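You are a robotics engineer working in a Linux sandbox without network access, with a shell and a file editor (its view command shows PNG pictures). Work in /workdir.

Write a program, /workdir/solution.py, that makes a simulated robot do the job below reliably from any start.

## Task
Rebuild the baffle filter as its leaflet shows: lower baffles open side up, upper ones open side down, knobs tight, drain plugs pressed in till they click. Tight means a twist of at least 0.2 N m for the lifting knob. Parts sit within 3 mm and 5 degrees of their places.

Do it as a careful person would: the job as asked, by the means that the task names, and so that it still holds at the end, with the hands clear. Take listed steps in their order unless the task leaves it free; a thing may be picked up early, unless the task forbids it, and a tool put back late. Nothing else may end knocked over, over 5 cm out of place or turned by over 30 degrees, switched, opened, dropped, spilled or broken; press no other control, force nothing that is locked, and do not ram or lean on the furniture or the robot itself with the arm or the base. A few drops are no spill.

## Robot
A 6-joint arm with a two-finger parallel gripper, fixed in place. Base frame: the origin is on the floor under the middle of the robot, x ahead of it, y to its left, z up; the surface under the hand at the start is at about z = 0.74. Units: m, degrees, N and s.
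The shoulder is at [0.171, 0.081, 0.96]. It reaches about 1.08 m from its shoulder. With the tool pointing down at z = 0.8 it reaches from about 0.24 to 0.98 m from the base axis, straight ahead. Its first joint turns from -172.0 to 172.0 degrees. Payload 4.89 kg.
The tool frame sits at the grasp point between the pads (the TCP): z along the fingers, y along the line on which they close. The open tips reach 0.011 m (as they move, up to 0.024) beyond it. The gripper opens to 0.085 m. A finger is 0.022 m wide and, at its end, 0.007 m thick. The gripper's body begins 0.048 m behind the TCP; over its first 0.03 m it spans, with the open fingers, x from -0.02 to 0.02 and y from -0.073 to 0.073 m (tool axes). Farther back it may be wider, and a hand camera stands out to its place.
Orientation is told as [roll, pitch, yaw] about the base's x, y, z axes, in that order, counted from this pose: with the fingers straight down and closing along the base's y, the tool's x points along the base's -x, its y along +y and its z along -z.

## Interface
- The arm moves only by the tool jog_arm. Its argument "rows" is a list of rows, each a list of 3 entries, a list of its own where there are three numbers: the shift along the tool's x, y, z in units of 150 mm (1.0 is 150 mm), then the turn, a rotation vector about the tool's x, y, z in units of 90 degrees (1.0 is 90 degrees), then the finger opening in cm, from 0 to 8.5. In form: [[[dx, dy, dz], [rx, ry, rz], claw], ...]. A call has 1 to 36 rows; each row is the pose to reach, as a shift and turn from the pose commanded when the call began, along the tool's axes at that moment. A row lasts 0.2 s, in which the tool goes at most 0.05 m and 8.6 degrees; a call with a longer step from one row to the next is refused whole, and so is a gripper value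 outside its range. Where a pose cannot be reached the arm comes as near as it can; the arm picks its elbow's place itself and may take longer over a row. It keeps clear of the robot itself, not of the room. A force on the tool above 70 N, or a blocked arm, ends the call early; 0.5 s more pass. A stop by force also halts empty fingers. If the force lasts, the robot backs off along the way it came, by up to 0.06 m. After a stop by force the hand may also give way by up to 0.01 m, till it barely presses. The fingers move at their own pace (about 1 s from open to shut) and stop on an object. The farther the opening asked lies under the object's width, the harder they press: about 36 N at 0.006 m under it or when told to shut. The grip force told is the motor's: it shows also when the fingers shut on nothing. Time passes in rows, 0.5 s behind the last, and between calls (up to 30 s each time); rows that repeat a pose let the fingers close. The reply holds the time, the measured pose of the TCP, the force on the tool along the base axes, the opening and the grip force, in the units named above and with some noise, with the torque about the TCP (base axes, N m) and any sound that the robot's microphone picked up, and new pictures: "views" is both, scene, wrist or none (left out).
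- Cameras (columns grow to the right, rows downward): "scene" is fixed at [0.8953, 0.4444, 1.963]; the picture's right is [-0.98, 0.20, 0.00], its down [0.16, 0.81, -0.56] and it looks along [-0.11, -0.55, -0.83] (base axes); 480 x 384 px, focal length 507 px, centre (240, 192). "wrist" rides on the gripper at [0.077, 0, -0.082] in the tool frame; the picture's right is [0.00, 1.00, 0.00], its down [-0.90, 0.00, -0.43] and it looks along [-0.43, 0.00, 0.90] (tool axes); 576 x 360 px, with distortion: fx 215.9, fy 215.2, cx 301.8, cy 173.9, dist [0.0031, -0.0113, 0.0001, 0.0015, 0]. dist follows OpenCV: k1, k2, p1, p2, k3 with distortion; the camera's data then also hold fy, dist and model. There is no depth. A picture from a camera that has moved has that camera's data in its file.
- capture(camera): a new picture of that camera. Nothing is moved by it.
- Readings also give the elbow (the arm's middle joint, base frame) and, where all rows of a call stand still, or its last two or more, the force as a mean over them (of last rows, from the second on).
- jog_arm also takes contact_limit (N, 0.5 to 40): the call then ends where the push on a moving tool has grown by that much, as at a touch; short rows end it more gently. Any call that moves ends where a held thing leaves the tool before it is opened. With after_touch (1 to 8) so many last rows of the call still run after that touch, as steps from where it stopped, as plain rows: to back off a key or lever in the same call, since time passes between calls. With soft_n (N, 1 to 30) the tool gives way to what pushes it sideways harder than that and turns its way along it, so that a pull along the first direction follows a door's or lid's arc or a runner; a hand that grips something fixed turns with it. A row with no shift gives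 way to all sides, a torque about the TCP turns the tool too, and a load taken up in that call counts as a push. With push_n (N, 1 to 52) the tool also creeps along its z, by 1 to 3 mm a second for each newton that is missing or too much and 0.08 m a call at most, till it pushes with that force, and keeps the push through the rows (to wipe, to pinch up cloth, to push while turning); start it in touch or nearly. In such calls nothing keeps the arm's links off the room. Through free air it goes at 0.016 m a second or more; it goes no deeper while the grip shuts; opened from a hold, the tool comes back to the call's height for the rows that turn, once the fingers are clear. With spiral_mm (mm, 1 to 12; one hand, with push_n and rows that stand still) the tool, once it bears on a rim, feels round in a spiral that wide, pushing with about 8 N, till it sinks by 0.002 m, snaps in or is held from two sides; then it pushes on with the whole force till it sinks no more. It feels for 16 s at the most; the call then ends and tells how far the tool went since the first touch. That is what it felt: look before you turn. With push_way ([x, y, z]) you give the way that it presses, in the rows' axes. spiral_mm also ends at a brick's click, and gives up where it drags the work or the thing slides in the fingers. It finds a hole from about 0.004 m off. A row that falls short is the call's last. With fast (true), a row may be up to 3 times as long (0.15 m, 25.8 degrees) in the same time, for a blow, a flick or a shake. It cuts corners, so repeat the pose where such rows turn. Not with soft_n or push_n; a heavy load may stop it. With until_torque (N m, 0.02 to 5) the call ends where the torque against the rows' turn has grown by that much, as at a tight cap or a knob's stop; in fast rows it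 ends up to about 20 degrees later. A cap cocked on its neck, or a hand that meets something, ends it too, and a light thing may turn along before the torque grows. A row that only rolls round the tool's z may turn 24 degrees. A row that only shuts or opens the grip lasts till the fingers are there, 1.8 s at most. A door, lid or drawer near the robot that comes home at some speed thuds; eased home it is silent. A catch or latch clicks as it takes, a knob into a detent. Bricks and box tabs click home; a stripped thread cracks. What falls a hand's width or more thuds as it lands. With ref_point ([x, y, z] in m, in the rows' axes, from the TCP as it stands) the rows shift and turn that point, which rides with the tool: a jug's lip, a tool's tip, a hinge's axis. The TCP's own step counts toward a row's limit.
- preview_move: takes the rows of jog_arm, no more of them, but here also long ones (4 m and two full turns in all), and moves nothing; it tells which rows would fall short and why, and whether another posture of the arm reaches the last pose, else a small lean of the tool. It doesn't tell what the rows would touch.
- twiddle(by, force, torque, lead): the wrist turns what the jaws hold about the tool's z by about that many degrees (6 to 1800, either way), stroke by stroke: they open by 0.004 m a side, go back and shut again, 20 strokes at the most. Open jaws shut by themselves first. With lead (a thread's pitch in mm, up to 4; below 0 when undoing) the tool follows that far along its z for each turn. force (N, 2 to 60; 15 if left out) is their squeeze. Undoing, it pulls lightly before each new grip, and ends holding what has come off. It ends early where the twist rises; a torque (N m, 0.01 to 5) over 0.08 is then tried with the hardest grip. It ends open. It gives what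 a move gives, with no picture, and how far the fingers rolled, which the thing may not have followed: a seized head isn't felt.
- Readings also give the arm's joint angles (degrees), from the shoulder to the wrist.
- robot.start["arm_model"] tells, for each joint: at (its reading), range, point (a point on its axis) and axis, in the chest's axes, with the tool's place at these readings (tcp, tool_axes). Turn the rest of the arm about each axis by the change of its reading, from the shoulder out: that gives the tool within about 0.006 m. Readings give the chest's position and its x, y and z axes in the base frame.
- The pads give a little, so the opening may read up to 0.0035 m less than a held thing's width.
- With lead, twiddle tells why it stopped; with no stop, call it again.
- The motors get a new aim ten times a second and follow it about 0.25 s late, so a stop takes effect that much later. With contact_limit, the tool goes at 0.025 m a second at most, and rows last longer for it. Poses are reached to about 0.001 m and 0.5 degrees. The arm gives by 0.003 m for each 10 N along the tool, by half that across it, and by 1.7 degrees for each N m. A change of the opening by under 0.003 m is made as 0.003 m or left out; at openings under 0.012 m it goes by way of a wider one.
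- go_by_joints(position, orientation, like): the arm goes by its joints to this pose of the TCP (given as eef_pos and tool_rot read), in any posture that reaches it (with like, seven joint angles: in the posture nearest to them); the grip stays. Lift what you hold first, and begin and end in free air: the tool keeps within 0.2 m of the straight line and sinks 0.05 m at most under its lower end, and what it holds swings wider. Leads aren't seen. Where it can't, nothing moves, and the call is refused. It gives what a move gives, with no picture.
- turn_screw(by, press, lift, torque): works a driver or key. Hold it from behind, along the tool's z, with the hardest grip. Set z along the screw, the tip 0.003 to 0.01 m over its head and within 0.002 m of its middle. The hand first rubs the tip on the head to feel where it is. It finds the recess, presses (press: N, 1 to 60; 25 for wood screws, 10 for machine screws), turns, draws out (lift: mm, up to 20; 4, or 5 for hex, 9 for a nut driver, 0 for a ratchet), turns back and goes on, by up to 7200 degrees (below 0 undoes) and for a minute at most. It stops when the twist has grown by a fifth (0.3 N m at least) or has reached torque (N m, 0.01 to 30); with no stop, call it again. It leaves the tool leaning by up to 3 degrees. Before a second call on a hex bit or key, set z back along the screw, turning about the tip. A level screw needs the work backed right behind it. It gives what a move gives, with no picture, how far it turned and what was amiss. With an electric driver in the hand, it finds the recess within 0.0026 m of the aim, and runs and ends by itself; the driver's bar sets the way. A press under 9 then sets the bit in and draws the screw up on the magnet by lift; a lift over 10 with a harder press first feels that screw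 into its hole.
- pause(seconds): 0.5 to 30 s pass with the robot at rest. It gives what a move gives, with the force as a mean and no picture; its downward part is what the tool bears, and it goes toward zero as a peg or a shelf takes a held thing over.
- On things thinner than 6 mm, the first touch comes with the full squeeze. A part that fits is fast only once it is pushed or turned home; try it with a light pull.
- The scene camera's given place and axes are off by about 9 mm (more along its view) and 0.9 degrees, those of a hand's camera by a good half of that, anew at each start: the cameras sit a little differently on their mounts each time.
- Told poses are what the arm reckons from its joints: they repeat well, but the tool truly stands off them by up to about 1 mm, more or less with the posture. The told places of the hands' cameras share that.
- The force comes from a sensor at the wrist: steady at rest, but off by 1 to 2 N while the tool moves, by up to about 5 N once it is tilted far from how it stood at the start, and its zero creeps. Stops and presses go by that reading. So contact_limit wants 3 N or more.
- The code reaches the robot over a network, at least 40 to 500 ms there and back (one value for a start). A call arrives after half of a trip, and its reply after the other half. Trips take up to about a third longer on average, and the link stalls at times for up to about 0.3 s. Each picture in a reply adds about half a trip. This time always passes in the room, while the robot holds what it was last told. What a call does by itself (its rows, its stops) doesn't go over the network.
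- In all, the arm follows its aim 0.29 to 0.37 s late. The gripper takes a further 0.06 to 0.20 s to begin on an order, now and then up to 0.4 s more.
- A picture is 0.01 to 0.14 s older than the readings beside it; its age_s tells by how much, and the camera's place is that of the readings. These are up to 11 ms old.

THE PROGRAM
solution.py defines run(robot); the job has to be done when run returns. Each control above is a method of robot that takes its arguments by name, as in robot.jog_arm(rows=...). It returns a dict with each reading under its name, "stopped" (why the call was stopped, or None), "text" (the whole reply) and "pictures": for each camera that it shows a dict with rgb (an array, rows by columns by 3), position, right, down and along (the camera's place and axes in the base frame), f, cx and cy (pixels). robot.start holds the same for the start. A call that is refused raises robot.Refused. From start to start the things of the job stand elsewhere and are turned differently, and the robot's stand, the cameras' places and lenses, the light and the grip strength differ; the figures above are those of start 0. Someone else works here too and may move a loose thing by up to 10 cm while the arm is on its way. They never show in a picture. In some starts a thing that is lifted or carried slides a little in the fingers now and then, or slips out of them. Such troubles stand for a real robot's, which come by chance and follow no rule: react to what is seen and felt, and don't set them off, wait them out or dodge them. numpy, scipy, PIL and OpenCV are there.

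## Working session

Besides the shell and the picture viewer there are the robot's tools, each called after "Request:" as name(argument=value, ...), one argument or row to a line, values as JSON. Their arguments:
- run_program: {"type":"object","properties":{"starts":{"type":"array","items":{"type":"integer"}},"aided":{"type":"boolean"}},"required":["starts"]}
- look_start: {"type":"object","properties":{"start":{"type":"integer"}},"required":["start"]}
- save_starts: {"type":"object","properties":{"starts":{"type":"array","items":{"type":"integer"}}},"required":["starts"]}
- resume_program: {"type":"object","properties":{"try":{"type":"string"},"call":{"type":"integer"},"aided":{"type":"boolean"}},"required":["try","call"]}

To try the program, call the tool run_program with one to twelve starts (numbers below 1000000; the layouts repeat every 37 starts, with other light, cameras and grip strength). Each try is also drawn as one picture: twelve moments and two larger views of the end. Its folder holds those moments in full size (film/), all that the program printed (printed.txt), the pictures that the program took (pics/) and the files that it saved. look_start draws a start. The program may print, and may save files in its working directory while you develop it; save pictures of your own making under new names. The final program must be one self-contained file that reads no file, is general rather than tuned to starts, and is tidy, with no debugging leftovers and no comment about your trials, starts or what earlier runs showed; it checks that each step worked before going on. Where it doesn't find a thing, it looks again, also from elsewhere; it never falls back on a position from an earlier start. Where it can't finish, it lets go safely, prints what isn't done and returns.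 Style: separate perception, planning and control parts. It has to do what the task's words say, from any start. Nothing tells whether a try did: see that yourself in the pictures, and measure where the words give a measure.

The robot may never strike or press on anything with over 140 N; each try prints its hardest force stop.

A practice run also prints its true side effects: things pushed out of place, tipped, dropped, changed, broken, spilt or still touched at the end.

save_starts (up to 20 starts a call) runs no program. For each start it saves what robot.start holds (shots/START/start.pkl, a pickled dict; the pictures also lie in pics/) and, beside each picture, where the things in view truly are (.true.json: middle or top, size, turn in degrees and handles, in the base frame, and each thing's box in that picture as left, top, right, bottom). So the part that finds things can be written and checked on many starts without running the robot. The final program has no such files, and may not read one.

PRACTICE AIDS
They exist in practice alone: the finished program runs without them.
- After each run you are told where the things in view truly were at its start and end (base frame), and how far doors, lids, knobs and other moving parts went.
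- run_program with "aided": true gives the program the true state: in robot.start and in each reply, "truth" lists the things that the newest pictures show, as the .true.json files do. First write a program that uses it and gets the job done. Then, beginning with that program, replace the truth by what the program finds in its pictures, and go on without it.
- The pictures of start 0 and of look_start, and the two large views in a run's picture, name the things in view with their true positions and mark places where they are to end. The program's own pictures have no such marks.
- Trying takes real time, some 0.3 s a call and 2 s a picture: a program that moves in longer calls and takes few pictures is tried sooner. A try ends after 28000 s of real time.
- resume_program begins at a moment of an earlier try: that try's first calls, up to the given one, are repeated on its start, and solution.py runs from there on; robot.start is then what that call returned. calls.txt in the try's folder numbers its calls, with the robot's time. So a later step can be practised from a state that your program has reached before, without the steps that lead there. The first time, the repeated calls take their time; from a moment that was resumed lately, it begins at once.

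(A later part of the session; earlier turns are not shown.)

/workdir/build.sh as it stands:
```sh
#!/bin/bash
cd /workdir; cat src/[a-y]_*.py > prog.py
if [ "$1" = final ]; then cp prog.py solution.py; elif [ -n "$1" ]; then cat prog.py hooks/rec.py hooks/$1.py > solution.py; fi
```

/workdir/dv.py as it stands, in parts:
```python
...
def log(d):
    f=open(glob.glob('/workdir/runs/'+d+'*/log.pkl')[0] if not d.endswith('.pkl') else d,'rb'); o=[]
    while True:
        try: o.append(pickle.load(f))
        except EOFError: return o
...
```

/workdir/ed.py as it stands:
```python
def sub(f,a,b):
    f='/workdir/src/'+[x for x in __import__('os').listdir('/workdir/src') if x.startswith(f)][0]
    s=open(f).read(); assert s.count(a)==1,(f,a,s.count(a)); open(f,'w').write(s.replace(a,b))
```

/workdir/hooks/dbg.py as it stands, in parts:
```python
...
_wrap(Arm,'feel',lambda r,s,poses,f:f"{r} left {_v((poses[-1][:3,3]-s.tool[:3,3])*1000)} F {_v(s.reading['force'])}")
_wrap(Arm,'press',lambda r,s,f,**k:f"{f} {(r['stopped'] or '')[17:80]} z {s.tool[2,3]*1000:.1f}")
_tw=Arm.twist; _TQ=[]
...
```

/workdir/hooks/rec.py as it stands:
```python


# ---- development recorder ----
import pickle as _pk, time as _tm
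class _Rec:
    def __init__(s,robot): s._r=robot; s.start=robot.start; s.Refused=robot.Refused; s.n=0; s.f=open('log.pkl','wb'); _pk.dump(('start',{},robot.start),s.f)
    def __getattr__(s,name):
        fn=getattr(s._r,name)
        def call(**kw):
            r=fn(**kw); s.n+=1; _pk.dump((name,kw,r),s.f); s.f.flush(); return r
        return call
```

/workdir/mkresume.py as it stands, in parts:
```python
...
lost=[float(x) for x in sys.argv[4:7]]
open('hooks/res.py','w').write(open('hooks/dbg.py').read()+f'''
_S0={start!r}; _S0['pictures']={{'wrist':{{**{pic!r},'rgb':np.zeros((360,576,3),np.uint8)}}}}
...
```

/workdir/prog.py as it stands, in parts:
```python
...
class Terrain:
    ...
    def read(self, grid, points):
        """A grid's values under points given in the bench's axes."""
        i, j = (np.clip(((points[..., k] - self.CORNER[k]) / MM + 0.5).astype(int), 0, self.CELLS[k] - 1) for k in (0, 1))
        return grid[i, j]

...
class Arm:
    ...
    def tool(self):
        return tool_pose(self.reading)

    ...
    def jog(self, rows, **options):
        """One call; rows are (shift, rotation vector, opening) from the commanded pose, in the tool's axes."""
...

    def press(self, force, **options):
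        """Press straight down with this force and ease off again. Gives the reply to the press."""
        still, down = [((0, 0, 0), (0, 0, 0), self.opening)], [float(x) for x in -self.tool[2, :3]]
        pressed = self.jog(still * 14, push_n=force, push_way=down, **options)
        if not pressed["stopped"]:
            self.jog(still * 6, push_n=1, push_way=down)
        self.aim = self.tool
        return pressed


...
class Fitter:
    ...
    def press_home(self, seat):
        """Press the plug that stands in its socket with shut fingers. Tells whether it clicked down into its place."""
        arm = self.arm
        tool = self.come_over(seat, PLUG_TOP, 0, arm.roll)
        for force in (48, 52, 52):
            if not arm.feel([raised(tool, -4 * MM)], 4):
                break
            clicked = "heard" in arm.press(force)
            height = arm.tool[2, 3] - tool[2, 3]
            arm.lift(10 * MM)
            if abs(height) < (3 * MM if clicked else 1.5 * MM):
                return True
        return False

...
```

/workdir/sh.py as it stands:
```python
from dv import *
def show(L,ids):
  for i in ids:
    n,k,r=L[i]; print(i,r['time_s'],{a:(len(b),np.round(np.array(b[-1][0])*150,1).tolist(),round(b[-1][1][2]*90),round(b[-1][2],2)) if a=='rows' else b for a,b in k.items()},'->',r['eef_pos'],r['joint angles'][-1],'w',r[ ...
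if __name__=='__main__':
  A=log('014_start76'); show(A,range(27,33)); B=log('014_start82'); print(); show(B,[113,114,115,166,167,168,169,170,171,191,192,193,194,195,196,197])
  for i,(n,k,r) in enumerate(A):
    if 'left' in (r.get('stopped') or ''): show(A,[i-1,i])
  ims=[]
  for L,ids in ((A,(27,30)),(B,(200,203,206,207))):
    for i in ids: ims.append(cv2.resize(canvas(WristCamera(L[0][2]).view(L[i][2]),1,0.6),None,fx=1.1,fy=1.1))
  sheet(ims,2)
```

Request:
run_program(
  starts=[125,140,118,134,139,127],
)

```text
start 125: the program ran to its end; ended at 642 s after 229 calls; force stops 0; side effects: none; picture: runs/021_start125/film.png
truly, at the start (base frame, m): baffle middle [0.496, 0.429, 0.755], turned -159.0 degrees; baffle middle [0.595, 0.445, 0.757], turned 0.0 degrees; baffle middle [0.655, 0.445, 0.757], turned 0.0 degrees; baffle middle [0.715, 0.445, 0.757], turned 0.0 degrees; baffle middle [0.775, 0.445, 0.757], turned 0.0 degrees; baffle middle [0.873, 0.497, 0.754], turned -180.0 degrees; baffle middle [0.535, -0.155, 0.757], turned -180.0 degrees; baffle middle [0.595, -0.155, 0.757], turned -180.0 degrees; baffle middle [0.655, -0.155, 0.757], turned -180.0 degrees; baffle middle [0.715, -0.155, 0.757], turned -180.0 degrees; baffle middle [0.775, -0.155, 0.757], turned -180.0 degrees; keeper bar middle [0.769, 0.145, 0.755], turned -90.0 degrees; keeper bar middle [0.831, 0.145, 0.755], turned 90.0 degrees; lifting knob middle [0.833, -0.08, 0.763], turned -90.0 degrees; lifting knob middle [0.876, -0.237, 0.753], turned 80.0 degrees; drain plug middle [0.58, -0.265, 0.758], turned -157.0 degrees
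truly, at the end (base frame, m): baffle middle [0.619, 0.03, 0.763], turned 90.0 degrees; baffle middle [0.619, 0.077, 0.763], turned 90.0 degrees; baffle middle [0.62, 0.122, 0.763], turned -90.0 degrees; baffle middle [0.62, 0.168, 0.763], turned -90.0 degrees; baffle middle [0.619, 0.213, 0.763], turned -90.0 degrees; baffle middle [0.619, 0.259, 0.763], turned -90.0 degrees; baffle middle [0.619, 0.053, 0.771], turned 90.0 degrees; baffle middle [0.619, 0.099, 0.771], turned -90.0 degrees; baffle middle [0.619, 0.145, 0.771], turned -90.0 degrees; baffle middle [0.619, 0.191, 0.771], turned -90.0 degrees; baffle middle [0.619, 0.237, 0.771], turned -90.0 degrees; keeper bar middle [0.533, 0.145, 0.783], turned -90.0 degrees; keeper bar middle [0.705, 0.145, 0.783], turned 90.0 degrees; lifting knob middle [0.525, 0.145, 0.802], turned -107.0 degrees; lifting knob middle [0.713, 0.145, 0.802], turned 80.0 degrees; drain plug middle [0.619, 0.292, 0.774], turned -87.0 degrees
The filter is rebuilt.

start 140: the program ran to its end; ended at 724 s after 254 calls; force stops 0; side effects: none; picture: runs/021_start140/film.png
truly, at the start (base frame, m): baffle middle [0.762, -0.004, 0.754], turned -55.0 degrees; baffle middle [0.815, -0.08, 0.757], turned -43.0 degrees; baffle middle [0.849, -0.148, 0.757], turned -45.0 degrees; baffle middle [0.891, -0.191, 0.757], turned -45.0 degrees; baffle middle [0.933, -0.233, 0.757], turned -45.0 degrees; baffle middle [1.056, -0.252, 0.756], turned 169.0 degrees; baffle middle [0.339, -0.488, 0.757], turned 135.0 degrees; baffle middle [0.382, -0.53, 0.757], turned 135.0 degrees; baffle middle [0.424, -0.573, 0.757], turned 135.0 degrees; baffle middle [0.467, -0.615, 0.757], turned 135.0 degrees; baffle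 middle [0.509, -0.658, 0.757], turned 135.0 degrees; keeper bar middle [0.685, -0.469, 0.755], turned 40.0 degrees; keeper bar middle [0.761, -0.485, 0.755], turned 45.0 degrees; lifting knob middle [0.603, -0.646, 0.763], turned -135.0 degrees; lifting knob middle [0.542, -0.736, 0.764], turned -166.0 degrees; drain plug middle [0.496, -0.848, 0.748], turned 103.0 degrees
truly, at the end (base frame, m): baffle middle [0.531, -0.416, 0.763], turned 45.0 degrees; baffle middle [0.563, -0.384, 0.763], turned -135.0 degrees; baffle middle [0.596, -0.351, 0.763], turned -135.0 degrees; baffle middle [0.628, -0.319, 0.763], turned -135.0 degrees; baffle middle [0.66, -0.287, 0.763], turned -135.0 degrees; baffle middle [0.693, -0.254, 0.763], turned -135.0 degrees; baffle middle [0.546, -0.401, 0.771], turned -135.0 degrees; baffle middle [0.579, -0.368, 0.771], turned -135.0 degrees; baffle middle [0.612, -0.336, 0.771], turned -135.0 degrees; baffle middle [0.644, -0.303, 0.771], turned -135.0 degrees; baffle middle [0.677, -0.27, 0.771], turned -135.0 degrees; keeper bar middle [0.551, -0.274, 0.783], turned -135.0 degrees; keeper bar middle [0.672, -0.396, 0.783], turned 45.0 degrees; lifting knob middle [0.545, -0.268, 0.802], turned -150.0 degrees; lifting knob middle [0.678, -0.402, 0.802], turned -175.0 degrees; drain plug middle [0.507, -0.439, 0.774], turned 104.0 degrees
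lower baffle 3: the jaws missed the baffle
lower baffle 3: the baffle is not as it was seen
drain plug 2: the drain plug cannot be seated as it is held
The filter is rebuilt.

start 118: the program ran to its end; ended at 720 s after 242 calls; force stops 0; side effects: none; picture: runs/021_start118/film.png
truly, at the start (base frame, m): baffle middle [0.44, 0.396, 0.755], turned -46.0 degrees; baffle middle [0.545, 0.395, 0.757], turned 0.0 degrees; baffle middle [0.605, 0.395, 0.757], turned 0.0 degrees; baffle middle [0.665, 0.395, 0.757], turned 0.0 degrees; baffle middle [0.725, 0.395, 0.757], turned 0.0 degrees; baffle middle [0.799, 0.474, 0.757], turned -16.0 degrees; baffle middle [0.485, -0.205, 0.757], turned -180.0 degrees; baffle middle [0.545, -0.205, 0.757], turned -180.0 degrees; baffle middle [0.605, -0.205, 0.757], turned -180.0 degrees; baffle middle [0.665, -0.205, 0.757], turned -180.0 degrees; baffle middle [0.725, -0.205, 0.757], turned -180.0 degrees; keeper bar middle [0.719, 0.095, 0.755], turned -90.0 degrees; keeper bar middle [0.787, 0.199, 0.755], turned -89.0 degrees; lifting knob middle [0.747, -0.076, 0.763], turned -143.0 degrees; lifting knob middle [0.8, -0.195, 0.763], turned 158.0 degrees; drain plug middle [0.827, -0.15, 0.748], turned 72.0 degrees
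truly, at the end (base frame, m): baffle middle [0.57, -0.019, 0.763], turned -90.0 degrees; baffle middle [0.57, 0.027, 0.763], turned -90.0 degrees; baffle middle [0.57, 0.073, 0.763], turned -90.0 degrees; baffle middle [0.57, 0.118, 0.763], turned -90.0 degrees; baffle middle [0.569, 0.164, 0.763], turned -90.0 degrees; baffle middle [0.57, 0.21, 0.763], turned -90.0 degrees; baffle middle [0.57, 0.003, 0.771], turned -90.0 degrees; baffle middle [0.57, 0.049, 0.771], turned -90.0 degrees; baffle middle [0.57, 0.095, 0.771], turned -90.0 degrees; baffle middle [0.57, 0.141, 0.771], turned -90.0 degrees; baffle middle [0.57, 0.187, 0.771], turned -90.0 degrees; keeper bar middle [0.484, 0.095, 0.783], turned -90.0 degrees; keeper bar middle [0.657, 0.095, 0.783], turned 90.0 degrees; lifting knob middle [0.476, 0.095, 0.802], turned -158.0 degrees; lifting knob middle [0.664, 0.095, 0.802], turned 166.0 degrees; drain plug middle [0.57, -0.052, 0.774], turned 57.0 degrees
lower baffle 2: the jaws missed the baffle
lower baffle 2: the baffle is not as it was seen
The filter is rebuilt.

start 134: the program ran to its end; ended at 750 s after 251 calls; force stops 1, the hardest at 70 N; side effects: none; picture: runs/021_start134/film.png
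truly, at the start (base frame, m): baffle middle [0.52, 0.598, 0.757], turned -159.0 degrees; baffle middle [0.595, 0.545, 0.757], turned 0.0 degrees; baffle middle [0.655, 0.545, 0.757], turned 0.0 degrees; baffle middle [0.715, 0.545, 0.757], turned 0.0 degrees; baffle middle [0.775, 0.545, 0.757], turned 0.0 degrees; baffle middle [0.835, 0.545, 0.757], turned 0.0 degrees; baffle middle [0.535, -0.055, 0.757], turned -180.0 degrees; baffle middle [0.595, -0.055, 0.757], turned -180.0 degrees; baffle middle [0.655, -0.055, 0.757], turned -180.0 degrees; baffle middle [0.715, -0.055, 0.757], turned -180.0 degrees; baffle middle [0.775, -0.055, 0.757], turned -180.0 degrees; keeper bar middle [0.769, 0.245, 0.755], turned -90.0 degrees; keeper bar middle [0.831, 0.245, 0.755], turned 90.0 degrees; lifting knob middle [0.802, 0.061, 0.763], turned -10.0 degrees; lifting knob middle [0.717, -0.176, 0.763], turned -160.0 degrees; drain plug middle [0.877, -0.064, 0.748], turned 85.0 degrees
truly, at the end (base frame, m): baffle middle [0.615, 0.133, 0.763], turned -91.0 degrees; baffle middle [0.616, 0.178, 0.763], turned -91.0 degrees; baffle middle [0.616, 0.224, 0.763], turned -91.0 degrees; baffle middle [0.618, 0.27, 0.763], turned -91.0 degrees; baffle middle [0.618, 0.316, 0.763], turned -91.0 degrees; baffle middle [0.617, 0.362, 0.763], turned -91.0 degrees; baffle middle [0.616, 0.154, 0.771], turned -91.0 degrees; baffle middle [0.617, 0.2, 0.771], turned -91.0 degrees; baffle middle [0.616, 0.246, 0.771], turned -91.0 degrees; baffle middle [0.618, 0.293, 0.771], turned -91.0 degrees; baffle middle [0.618, 0.339, 0.771], turned -91.0 degrees; keeper bar middle [0.53, 0.248, 0.783], turned -91.0 degrees; keeper bar middle [0.703, 0.246, 0.783], turned 89.0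 degrees; lifting knob middle [0.711, 0.246, 0.802], turned -18.0 degrees; lifting knob middle [0.523, 0.248, 0.802], turned -153.0 degrees; drain plug middle [0.615, 0.1, 0.774], turned -162.0 degrees
lower baffle 1: stopped in row 4: the held thing left the tool; the commanded pose is now the measured one
lower baffle 2: stopped in row 7: the held thing left the tool; the commanded pose is now the measured one
The filter is rebuilt.

start 139: the program ran to its end; ended at 738 s after 248 calls; force stops 0; side effects: none; picture: runs/021_start139/film.png
truly, at the start (base frame, m): baffle middle [0.733, -0.048, 0.757], turned -78.0 degrees; baffle middle [0.735, -0.177, 0.757], turned -45.0 degrees; baffle middle [0.778, -0.219, 0.757], turned -45.0 degrees; baffle middle [0.82, -0.262, 0.757], turned -45.0 degrees; baffle middle [0.863, -0.304, 0.757], turned -45.0 degrees; baffle middle [0.905, -0.347, 0.757], turned -45.0 degrees; baffle middle [0.269, -0.559, 0.757], turned 135.0 degrees; baffle middle [0.311, -0.601, 0.757], turned 135.0 degrees; baffle middle [0.353, -0.644, 0.757], turned 135.0 degrees; baffle middle [0.396, -0.686, 0.757], turned 135.0 degrees; baffle middle [0.438, -0.728, 0.757], turned 135.0 degrees; keeper bar middle [0.646, -0.512, 0.755], turned -135.0 degrees; keeper bar middle [0.69, -0.556, 0.755], turned 45.0 degrees; lifting knob middle [0.55, -0.683, 0.763], turned -165.0 degrees; lifting knob middle [0.211, -0.76, 0.753], turned -124.0 degrees; drain plug middle [0.5, -0.858, 0.748], turned 152.0 degrees
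truly, at the end (base frame, m): baffle middle [0.459, -0.487, 0.763], turned -135.0 degrees; baffle middle [0.492, -0.455, 0.763], turned -135.0 degrees; baffle middle [0.525, -0.422, 0.763], turned 45.0 degrees; baffle middle [0.557, -0.39, 0.763], turned -135.0 degrees; baffle middle [0.59, -0.358, 0.763], turned -135.0 degrees; baffle middle [0.622, -0.325, 0.763], turned -135.0 degrees; baffle middle [0.476, -0.472, 0.771], turned -135.0 degrees; baffle middle [0.509, -0.439, 0.771], turned -135.0 degrees; baffle middle [0.541, -0.406, 0.771], turned -135.0 degrees; baffle middle [0.573, -0.374, 0.771], turned -135.0 degrees; baffle middle [0.606, -0.342, 0.771], turned -135.0 degrees; keeper bar middle [0.48, -0.345, 0.783], turned -135.0 degrees; keeper bar middle [0.602, -0.467, 0.783], turned 45.0 degrees; lifting knob middle [0.474, -0.34, 0.802], turned 163.0 degrees; lifting knob middle [0.607, -0.473, 0.802], turned -80.0 degrees; drain plug middle [0.436, -0.51, 0.774], turned 119.0 degrees
The filter is rebuilt.

start 127: the program ran to its end; ended at 689 s after 238 calls; force stops 0; side effects: none; picture: runs/021_start127/film.png
truly, at the start (base frame, m): baffle middle [0.667, -0.172, 0.756], turned -2.0 degrees; baffle middle [0.771, -0.212, 0.757], turned -45.0 degrees; baffle middle [0.813, -0.255, 0.757], turned -45.0 degrees; baffle middle [0.856, -0.297, 0.757], turned -45.0 degrees; baffle middle [0.898, -0.34, 0.757], turned -45.0 degrees; baffle middle [0.94, -0.382, 0.757], turned -45.0 degrees; baffle middle [0.304, -0.594, 0.757], turned 135.0 degrees; baffle middle [0.346, -0.636, 0.757], turned 135.0 degrees; baffle middle [0.389, -0.679, 0.757], turned 135.0 degrees; baffle middle [0.431, -0.721, 0.757], turned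 135.0 degrees; baffle middle [0.474, -0.764, 0.757], turned 135.0 degrees; keeper bar middle [0.681, -0.547, 0.755], turned -135.0 degrees; keeper bar middle [0.726, -0.591, 0.755], turned 45.0 degrees; lifting knob middle [0.586, -0.735, 0.763], turned -44.0 degrees; lifting knob middle [0.565, -0.813, 0.753], turned 35.0 degrees; drain plug middle [0.463, -0.602, 0.758], turned -135.0 degrees
truly, at the end (base frame, m): baffle middle [0.494, -0.523, 0.763], turned 46.0 degrees; baffle middle [0.526, -0.49, 0.763], turned -135.0 degrees; baffle middle [0.559, -0.457, 0.763], turned -135.0 degrees; baffle middle [0.591, -0.425, 0.763], turned -135.0 degrees; baffle middle [0.623, -0.392, 0.763], turned -135.0 degrees; baffle middle [0.656, -0.36, 0.763], turned -135.0 degrees; baffle middle [0.51, -0.506, 0.771], turned -134.0 degrees; baffle middle [0.542, -0.473, 0.771], turned -135.0 degrees; baffle middle [0.574, -0.441, 0.771], turned -135.0 degrees; baffle middle [0.607, -0.409, 0.771], turned -135.0 degrees; baffle middle [0.639, -0.375, 0.771], turned -135.0 degrees; keeper bar middle [0.513, -0.381, 0.783], turned -135.0 degrees; keeper bar middle [0.636, -0.502, 0.783], turned 45.0 degrees; lifting knob middle [0.507, -0.375, 0.802], turned -63.0 degrees; lifting knob middle [0.641, -0.507, 0.802], turned 23.0 degrees; drain plug middle [0.678, -0.336, 0.774], turned -170.0 degrees
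The filter is rebuilt.
```

```bash
cd /workdir; echo == 134; sed -n 1,60p runs/021_start134/trace.txt | cut -c1-190; grep -n "force" runs/021_start134/trace.txt | cut -c1-200; echo == 140; awk '/drain plug 2/{f=1} f' runs/021_start140/trace.txt | cut -c1-140 | head -24; for r in 125 140 118 134 139 127; do tail -6 runs/021_start$r/trace.txt | grep shows_seated | awk '{printf "%s %s %s %s | ",$3,$5,$8,$9}'; echo; done
```

```text
== 134
8/28 survey keeper[768, 245, 755]/0 keeper[831, 245, 755]/0 knob[802, 61, 768]/0 baffle[835, 545, 757]/0 baffle[776, 544, 757]/0 baffle[596, 545, 757]/0 baffle[520, 598, 757]/0 baffle[656, 5
9/41 approach lower baffle 1 baffle[520, 598, 757]/0 lean 0>0 w30+16 cost 1.8
10/48 feel False left -0.2,-0.1,-0.5 F 0,-0.4,0.4
11/49 pick w 30.0 d 0,0,0.5 r 0,0,0
12/51 jog stopped in row 4: the held thing left the tool; the commanded pose is now the measured one
12/51 insert RAISED Interrupted stopped in row 4: the held thing left the tool; the commanded pose is now the measured one
12/51 place RAISED Interrupted stopped in row 4: the held thing left the tool; the commanded pose is now the measured one
13/53 feel False left -0.2,0,-0.1 F 0.3,-0.7,0
16/57 frame True d 0.2,-0.7,0 r 0,0,0 [0.82 0.82]
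16/57 frame True d 0,0,0 r 0,0,0 [0.81 0.81]
16/57 shows_seated False d 0,0,0 r 0,0,0 e0.00 c0.00
16/57 inspect baffle[835, 545, 757]/0 baffle[776, 544, 757]/0 baffle[596, 544, 757]/0 baffle[656, 545, 757]/0 baffle[715, 544, 757]/0 baffle[655, -56, 757]/180 baffle[535, -55, 757]/180 baff
17/62 approach lower baffle 1 baffle[521, 596, 757]/0 lean 0>0 w30+16 cost 1.8
18/68 feel False left 0.2,0.3,0.2 F -0.2,0.5,0.9
19/70 pick w 30.0 d 0.2,0,-0.2 r 0,0,0
20/74 measure_held d 0.3,0,-0.3 r 0,-0.2,0 s0.66
20/74 frame True d -0.5,0.9,0 r 0,0,0 [0.77 0.77]
21/77 feel False left 0.5,-0.3,0 F -0.1,0,0
21/77 lower True -0.5,0.3,10.7
23/81 frame True d 0.3,0,0 r 0,0,0 [0.78 0.78]
23/81 shows_seated True d 0.3,0.7,1.7 r 0.6,-2.6,0 e0.74 c0.98
24/84 approach lower baffle 2 baffle[596, 545, 757]/0 lean 0>0 w30+16 cost 0.6
25/90 feel False left -0.2,0,0.1 F -0.1,-0.4,0.2
26/92 pick w 30.0 d 0,0,-0.1 r 0,0,0
27/94 jog stopped in row 7: the held thing left the tool; the commanded pose is now the measured one
27/94 insert RAISED Interrupted stopped in row 7: the held thing left the tool; the commanded pose is now the measured one
27/94 place RAISED Interrupted stopped in row 7: the held thing left the tool; the commanded pose is now the measured one
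28/96 feel False left -0.4,0.2,0 F -0.4,-0.2,0.4
31/100 frame True d 0.1,-0.3,0 r 0,0,0 [0.72 0.72]
31/100 frame True d 0,0,0 r 0,0,0 [0.72 0.72]
31/100 shows_seated False d -0.1,-0.1,0.6 r -0.4,-1.3,-0.1 e0.38 c0.18
31/100 find_stray near [611.3, 316.3, 831.0] baffle[605, 405, 779]/0
31/100 inspect baffle[835, 545, 757]/0 baffle[776, 544, 757]/0 baffle[656, 545, 757]/0 baffle[715, 544, 757]/0 baffle[655, -56, 757]/180 baffle[535, -55, 757]/180 baffle[714, -55, 757]/180 b
32/109 approach lower baffle 2 baffle[605, 405, 779]/0 lean 0>0 w30+16 cost 0.5
33/116 feel False left 0.1,0.2,-0.2 F -0.3,-0.7,1.1
35/119 feel False left 0.3,0.2,-0.2 F -0.6,-0.3,-0.1
35/119 pick w 30.0 d -0.2,0,0.2 r 0,0,0
36/122 measure_held d 0.1,0,2.0 r 0,1.6,0 s0.65
36/122 frame True d -0.3,0.2,0 r 0,0,0 [0.8 0.8]
37/125 feel True left -0.6,0,-2.9 F -0.5,-0.4,0.7
38/126 lower True 0.6,0,0.4
40/130 frame True d 0,-0.2,0 r 0,0,0 [0.78 0.78]
40/130 shows_seated True d 0,-0.5,1.7 r 0.5,-1.4,0.1 e0.72 c1.00
41/133 approach lower baffle 3 baffle[656, 545, 757]/0 lean 0>0 w30+16 cost 0.6
42/141 feel False left 0.2,-0.1,-0.7 F -0.2,-0.3,0.8
43/143 pick w 30.0 d 0.1,0,0.7 r 0,0,0
44/146 measure_held d 0.4,0,-0.4 r 0,-0.8,0 s0.64
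44/146 frame True d 0.1,0.1,0 r 0,0,0 [0.76 0.76]
45/150 feel False left 0,0.2,-1.9 F -0.3,-0.8,4.1
45/150 lower True 0,-0.2,-0.6
47/154 frame True d -0.1,0,0 r 0,0,0 [0.79 0.79]
47/154 shows_seated True d -0.4,-0.3,1.6 r 0.8,-0.5,0 e0.76 c1.00
48/157 approach lower baffle 4 baffle[715, 544, 757]/0 lean 0>0 w30+16 cost 0.6
49/165 feel False left -1.1,0,0.3 F 0.5,-0.2,0.6
50/166 pick w 30.0 d 0,0,-0.3 r 0,0,0
51/169 measure_held d 0.1,0,-0.1 r 0,-0.4,0 s0.67
51/169 frame True d 0,-0.2,0 r 0,0,0 [0.75 0.75]
52/173 feel True left -0.7,-0.3,-2.7 F 0,-0.3,0.7
53/174 lower True 0.6,0.4,1.0
55/178 frame True d 0.1,0.2,0 r 0,0,0 [0.77 0.77]
209:248/745 press 48  the force on the tool passed its limit at 70 N (the readings a z 808.6
== 140
220/632 approach drain plug 2 drain [492, -850, 747]/90 STAGE lean 15>0 w16+16 cost 4.1
221/638 feel False left -0.6,-0.6,0.3 F 0.1,-0.9,1.1
222/640 pick w 15.2 d -0.7,0,-0.1 r 0,0,0
223/643 measure_held d -0.2,0,-0.2 r 0,0,0 s0.67
224/645 feel True left -0.2,-0.5,-3.5 F -0.4,-1.0,0.8
227/654 approach drain plug 2 drain [503, -591, 757]/90 lean 60>30 w16+16 cost 6.5
228/663 feel False left 0,0.2,0.4 F -1.0,3.5,-1.4
229/664 pick w 14.7 d 0.4,0,-0.2 r 0,0,0
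230/667 measure_held d -0.9,0,-0.7 r 0,20.0,0 s0.59
230/667 frame True d 0.1,0.2,0 r 0,0,-0.1 [0.73 0.73]
230/667 insert RAISED Setback the drain plug cannot be seated as it is held
230/667 place RAISED Setback the drain plug cannot be seated as it is held
231/669 feel False left 0,0.1,0.3 F 0.4,-1.7,1.4
234/673 measure_held d 0,0,0 r 0,-0.1,0 s0.58
235/676 feel True left -0.1,0,-5.5 F 0.7,-1.9,1.5
238/686 approach drain plug 2 drain [418, -509, 765]/0 lean 0>0 w16+16 cost 0.1
240/695 feel False left 0.3,-0.2,0.2 F -0.1,-0.7,0.2
241/696 pick w 14.7 d 0,0,-0.2 r 0,0,0
242/698 measure_held d 0.3,0,0.3 r 0,0.4,0 s0.70
242/698 frame True d 0,0.1,0 r 0,0,0 [0.7 0.7]
243/701 feel True left 0.4,-0.4,-2.2 F -0.8,-0.2,0.4
245/706 press 9  z 802.9
245/706 lower True -0.3,0.1,-1.8
247/710 frame True d 0,-0.1,0 r 0,0,0 [0.76 0.76]
True -0.4,-0.3,0.5 e0.65 c0.93 | True -0.2,0.1,0 e0.68 c0.94 | True 0.2,0.2,0.1 e0.85 c0.95 | True -0.1,0,0.4 e0.78 c0.97 | 
True 0.2,-0.2,0.4 e0.63 c0.96 | True -0.1,0,-0.4 e0.81 c0.89 | True 0,-0.1,0.1 e0.71 c0.94 | True 0.2,-0.2,0.1 e0.79 c1.00 | 
True 0,0.1,0.4 e0.72 c0.94 | True -0.4,0.2,0.3 e0.78 c0.92 | True 0,0.1,0.2 e0.81 c1.00 | True -0.2,0.5,0.9 e0.89 c0.94 | 
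True -0.1,-0.1,0.7 e0.87 c0.98 | True 0.2,0.1,-0.6 e0.81 c0.96 | True 0.1,0.1,-0.1 e0.87 c0.96 | True -0.1,0,0.7 e0.78 c0.99 | 
True -0.3,-0.3,0.6 e0.71 c0.96 | True 0,0.1,-0.3 e0.85 c0.92 | True -0.1,-0.3,0.1 e0.83 c0.99 | True 0,0.3,0 e0.84 c1.00 | 
True -0.1,-0.3,-0.2 e0.61 c0.92 | True -0.2,0.4,0.4 e0.68 c0.95 | True -0.1,0.3,-0.2 e0.75 c0.99 | True 0.2,0,-0.5 e0.85 c0.99 | 
```

```bash
cd /workdir && export OMP_NUM_THREADS=1 OPENBLAS_NUM_THREADS=1 && grep -E "^[0-9/]+ frame" runs/021_start134/trace.txt | awk '{split($5,a,","); split($7,b,","); if (a[1]^2+a[2]^2>1.0 || b[3]^2>0.1) print}'; sed -n 195,215p runs/021_start134/trace.txt | cut -c1-150; python3 - <<'E'
from sh import *
L=log('021_start134'); show(L,range(245,251)); print(L[248][2]['text'][:900])
import glob
for d in sorted(glob.glob('runs/02[01]*')):
    L=log(d.split('/')[1]); o=[]
    for i,(n,k,r) in enumerate(L):
        if k.get('push_n',0)>20: o.append(f"{r['time_s']-L[i-1][2]['time_s']:.1f}s F{r['force'][2]:.0f} dz{(r['eef_pos'][2]-L[i-1][2]['eef_pos'][2])*1000:.1f} {r.get('heard')}")
    print(d,o)
E
```

```text
20/74 frame True d -0.5,0.9,0 r 0,0,0 [0.77 0.77]
245/740 frame True d -2.5,2.1,0 r 0,0,-0.7 [0.42 0.74]
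233/689 measure_held d -0.1,0,-0.1 r 0,0,0 s0.79
234/692 feel True left 0,-0.1,-3.6 F -0.7,-0.6,1.5
237/700 approach drain plug 2 drain [584, -118, 758]/90 lean 60>30 w16+16 cost 5.5
238/709 feel False left -0.3,-0.1,-0.7 F -1.4,1.4,0.6
239/710 pick w 14.7 d -0.5,0,0.6 r 0,0,0
240/713 measure_held d 0,0,0 r 0,0,0 s0.56
240/713 frame True d 0.3,0.1,0 r 0,0,-0.1 [0.73 0.73]
241/716 feel True left 0.1,-0.3,-6.1 F -0.3,0.5,0.1
243/735 press 9  z 797.5
243/735 lower True 1.9,0.5,-3.2
245/740 frame True d -2.5,2.1,0 r 0,0,-0.7 [0.42 0.74]
245/740 shows_seated True d 0.4,0,0.4 r 0.6,0.1,0 e0.86 c1.00
247/744 feel True left -0.4,-0.2,-9.2 F -0.5,0.4,1.5
248/745 jog heard snap
248/745 press 48  the force on the tool passed its limit at 70 N (the readings a z 808.6
249/746 press_home True
251/750 frame True d 0,-0.6,0 r 0,0,0 [0.84 0.84]
251/750 shows_seated True d -0.1,-0.1,0.7 r 1.1,0.8,0 e0.87 c0.98
251/750 shows_seated True d 0.2,0.1,-0.6 r 1.3,0.7,0 e0.81 c0.96
251/750 shows_seated True d 0.1,0.1,-0.1 r -0.3,-0.7,0 e0.87 c0.96
251/750 shows_seated True d -0.1,0,0.7 r -0.7,0,0 e0.78 c0.99
245 740.0 {'rows': (7, [0.0, 0.0, -65.0], 0, 2.28), 'views': 'wrist'} -> [0.5702, 0.1021, 0.8524] -7.0 w 0.0231 0.0 F [0.2, 0.0, 0.1] T [-0.03, 0.04, -0.02] None 
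246 741.9 {'rows': (3, [-28.0, -3.7, 38.9], -2, 0.0), 'fast': True} -> [0.6141, 0.0997, 0.8337] -8.6 w 0.0 29.4 F [-0.7, 0.1, 0.8] T [-0.03, -0.09, 0.0] None 
247 744.0 {'rows': (6, [-0.2, -0.4, 29.3], 0, 0.0), 'contact_limit': 4} -> [0.6148, 0.0994, 0.8136] -8.6 w 0.0 28.5 F [-0.5, 0.4, 1.5] T [-0.08, -0.07, 0.01] None stopped in row 6: the force on the tool changed by as much as was asked; the commanded pose now lies on the row's line, as far along as the tool got
248 745.4 {'rows': (14, [0.0, 0.0, 0.0], 0, 0.0), 'push_n': 48, 'push_way': [-0.0, -0.0017453283658983088, 0.9999984769132877]} -> [0.6151, 0.099, 0.8086] -8.6 w 0.0 27.0 F [0.0, 0.0, 3.9] T [-0.02, 0.0, 0.0] snap stopped in row 4: the force on the tool passed its limit at 70 N (the readings are from after the stop); the commanded pose is now the measured one
249 746.5 {'rows': (1, [0.0, 0.0, -10.0], 0, 0.0)} -> [0.6149, 0.0992, 0.818] -8.6 w 0.0 28.6 F [-0.1, 0.2, 0.7] T [-0.04, -0.03, -0.01] None 
250 748.0 {'rows': (3, [0.0, 0.1, -40.0], 0, 0.0)} -> [0.6149, 0.0993, 0.8586] -8.6 w 0.0 28.7 F [-0.7, -0.1, 1.1] T [0.0, -0.1, -0.01] None 
time_s: 745.4
eef_pos: [0.6151, 0.099, 0.8086]
tool_rot: [0.1, 0.0, 4.9]
force: [0.0, 0.0, 3.9]
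mean force: [-3.87, -0.16, 12.11]
torque: [-0.02, 0.0, 0.0]
gripper_width: 0.0
grip_force: 27.0
joint angles: [-3.7, 25.9, 0.0, 112.2, 138.1, 89.9, -8.6]
elbow: [0.2459, -0.0049, 1.3422]
joints allow a turn about the tool's z of: [180.0, -160.0]
chest position: [-0.0, -0.0001, 0.9602]
chest axes: [[1.0, 0.0, 0.0], [0.0, 1.0, 0.0], [0.0, 0.0, 1.0]]
heard: snap
stops so far: 1, the hardest at 70 N
stopped in row 4: the force on the tool passed its limit at 70 N (the readings are from after the stop); the commanded pose is now the measured one
runs/020_start119 ['3.8s F48 dz-1.9 None', '3.8s F48 dz-3.7 snap']
runs/020_start133 ['3.6s F48 dz-3.0 snap', '3.6s F49 dz-0.5 None']
runs/020_start135 ['3.6s F47 dz-5.5 snap', '3.6s F50 dz-0.2 None']
runs/020_start145 ['3.6s F48 dz-6.4 snap', '3.6s F48 dz-4.7 snap']
runs/021_start118 ['3.6s F49 dz-5.5 snap', '3.6s F49 dz-1.6 None']
runs/021_start125 ['3.5s F47 dz-5.0 snap', '3.5s F48 dz-3.6 snap']
runs/021_start127 ['3.5s F48 dz-3.2 snap', '3.5s F48 dz-4.5 snap']
runs/021_start134 ['3.6s F49 dz-3.4 snap', '1.4s F4 dz-5.0 snap']
runs/021_start139 ['3.7s F49 dz-1.9 None', '3.7s F49 dz-2.6 None']
runs/021_start140 ['3.6s F47 dz-4.1 snap', '3.6s F48 dz-3.8 snap']
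```

```bash
cd /workdir && export OMP_NUM_THREADS=1 OPENBLAS_NUM_THREADS=1 && python3 - <<'E'
from ed import sub
sub('m_','''    def press(self, force, **options):
        """Press straight down with this force and ease off again. Gives the reply to the press."""
        still, down = [((0, 0, 0), (0, 0, 0), self.opening)], [float(x) for x in -self.tool[2, :3]]
        pressed = self.jog(still * 14, push_n=force, push_way=down, **options)
        if not pressed["stopped"]:
            self.jog(still * 6, push_n=1, push_way=down)
        self.aim = self.tool
        return pressed
''','''    def press(self, *forces, **options):
        """Press straight down with these forces in turn and ease off again. Tells whether anything was heard."""
        still, down = [((0, 0, 0), (0, 0, 0), self.opening)], [float(x) for x in -self.tool[2, :3]]
        heard = False
        for force in forces:
            heard |= "heard" in self.jog(still * 14, push_n=force, push_way=down, **options)
            if self.reading["stopped"]:
                break
        else:
            self.jog(still * 6, push_n=1, push_way=down)
        self.aim = self.tool
        return heard
''')
sub('t_','''clicked = "heard" in arm.press(force)''','''clicked = arm.press(force / 2, force)''')
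s=open('hooks/dbg.py').read()
s=s.replace('''lambda r,s,f,**k:f"{f} {(r['stopped'] or '')[17:80]} z {s.tool[2,3]*1000:.1f}")''','''lambda r,s,*f,**k:f"{f} {k} {r} {(s.reading['stopped'] or '')[17:80]} z {s.tool[2,3]*1000:.1f}")''')
open('hooks/dbg.py','w').write(s)
E
./build.sh dbg && python3 -c "import solution" && rm -f trace.txt
```

```text
(no output)
```

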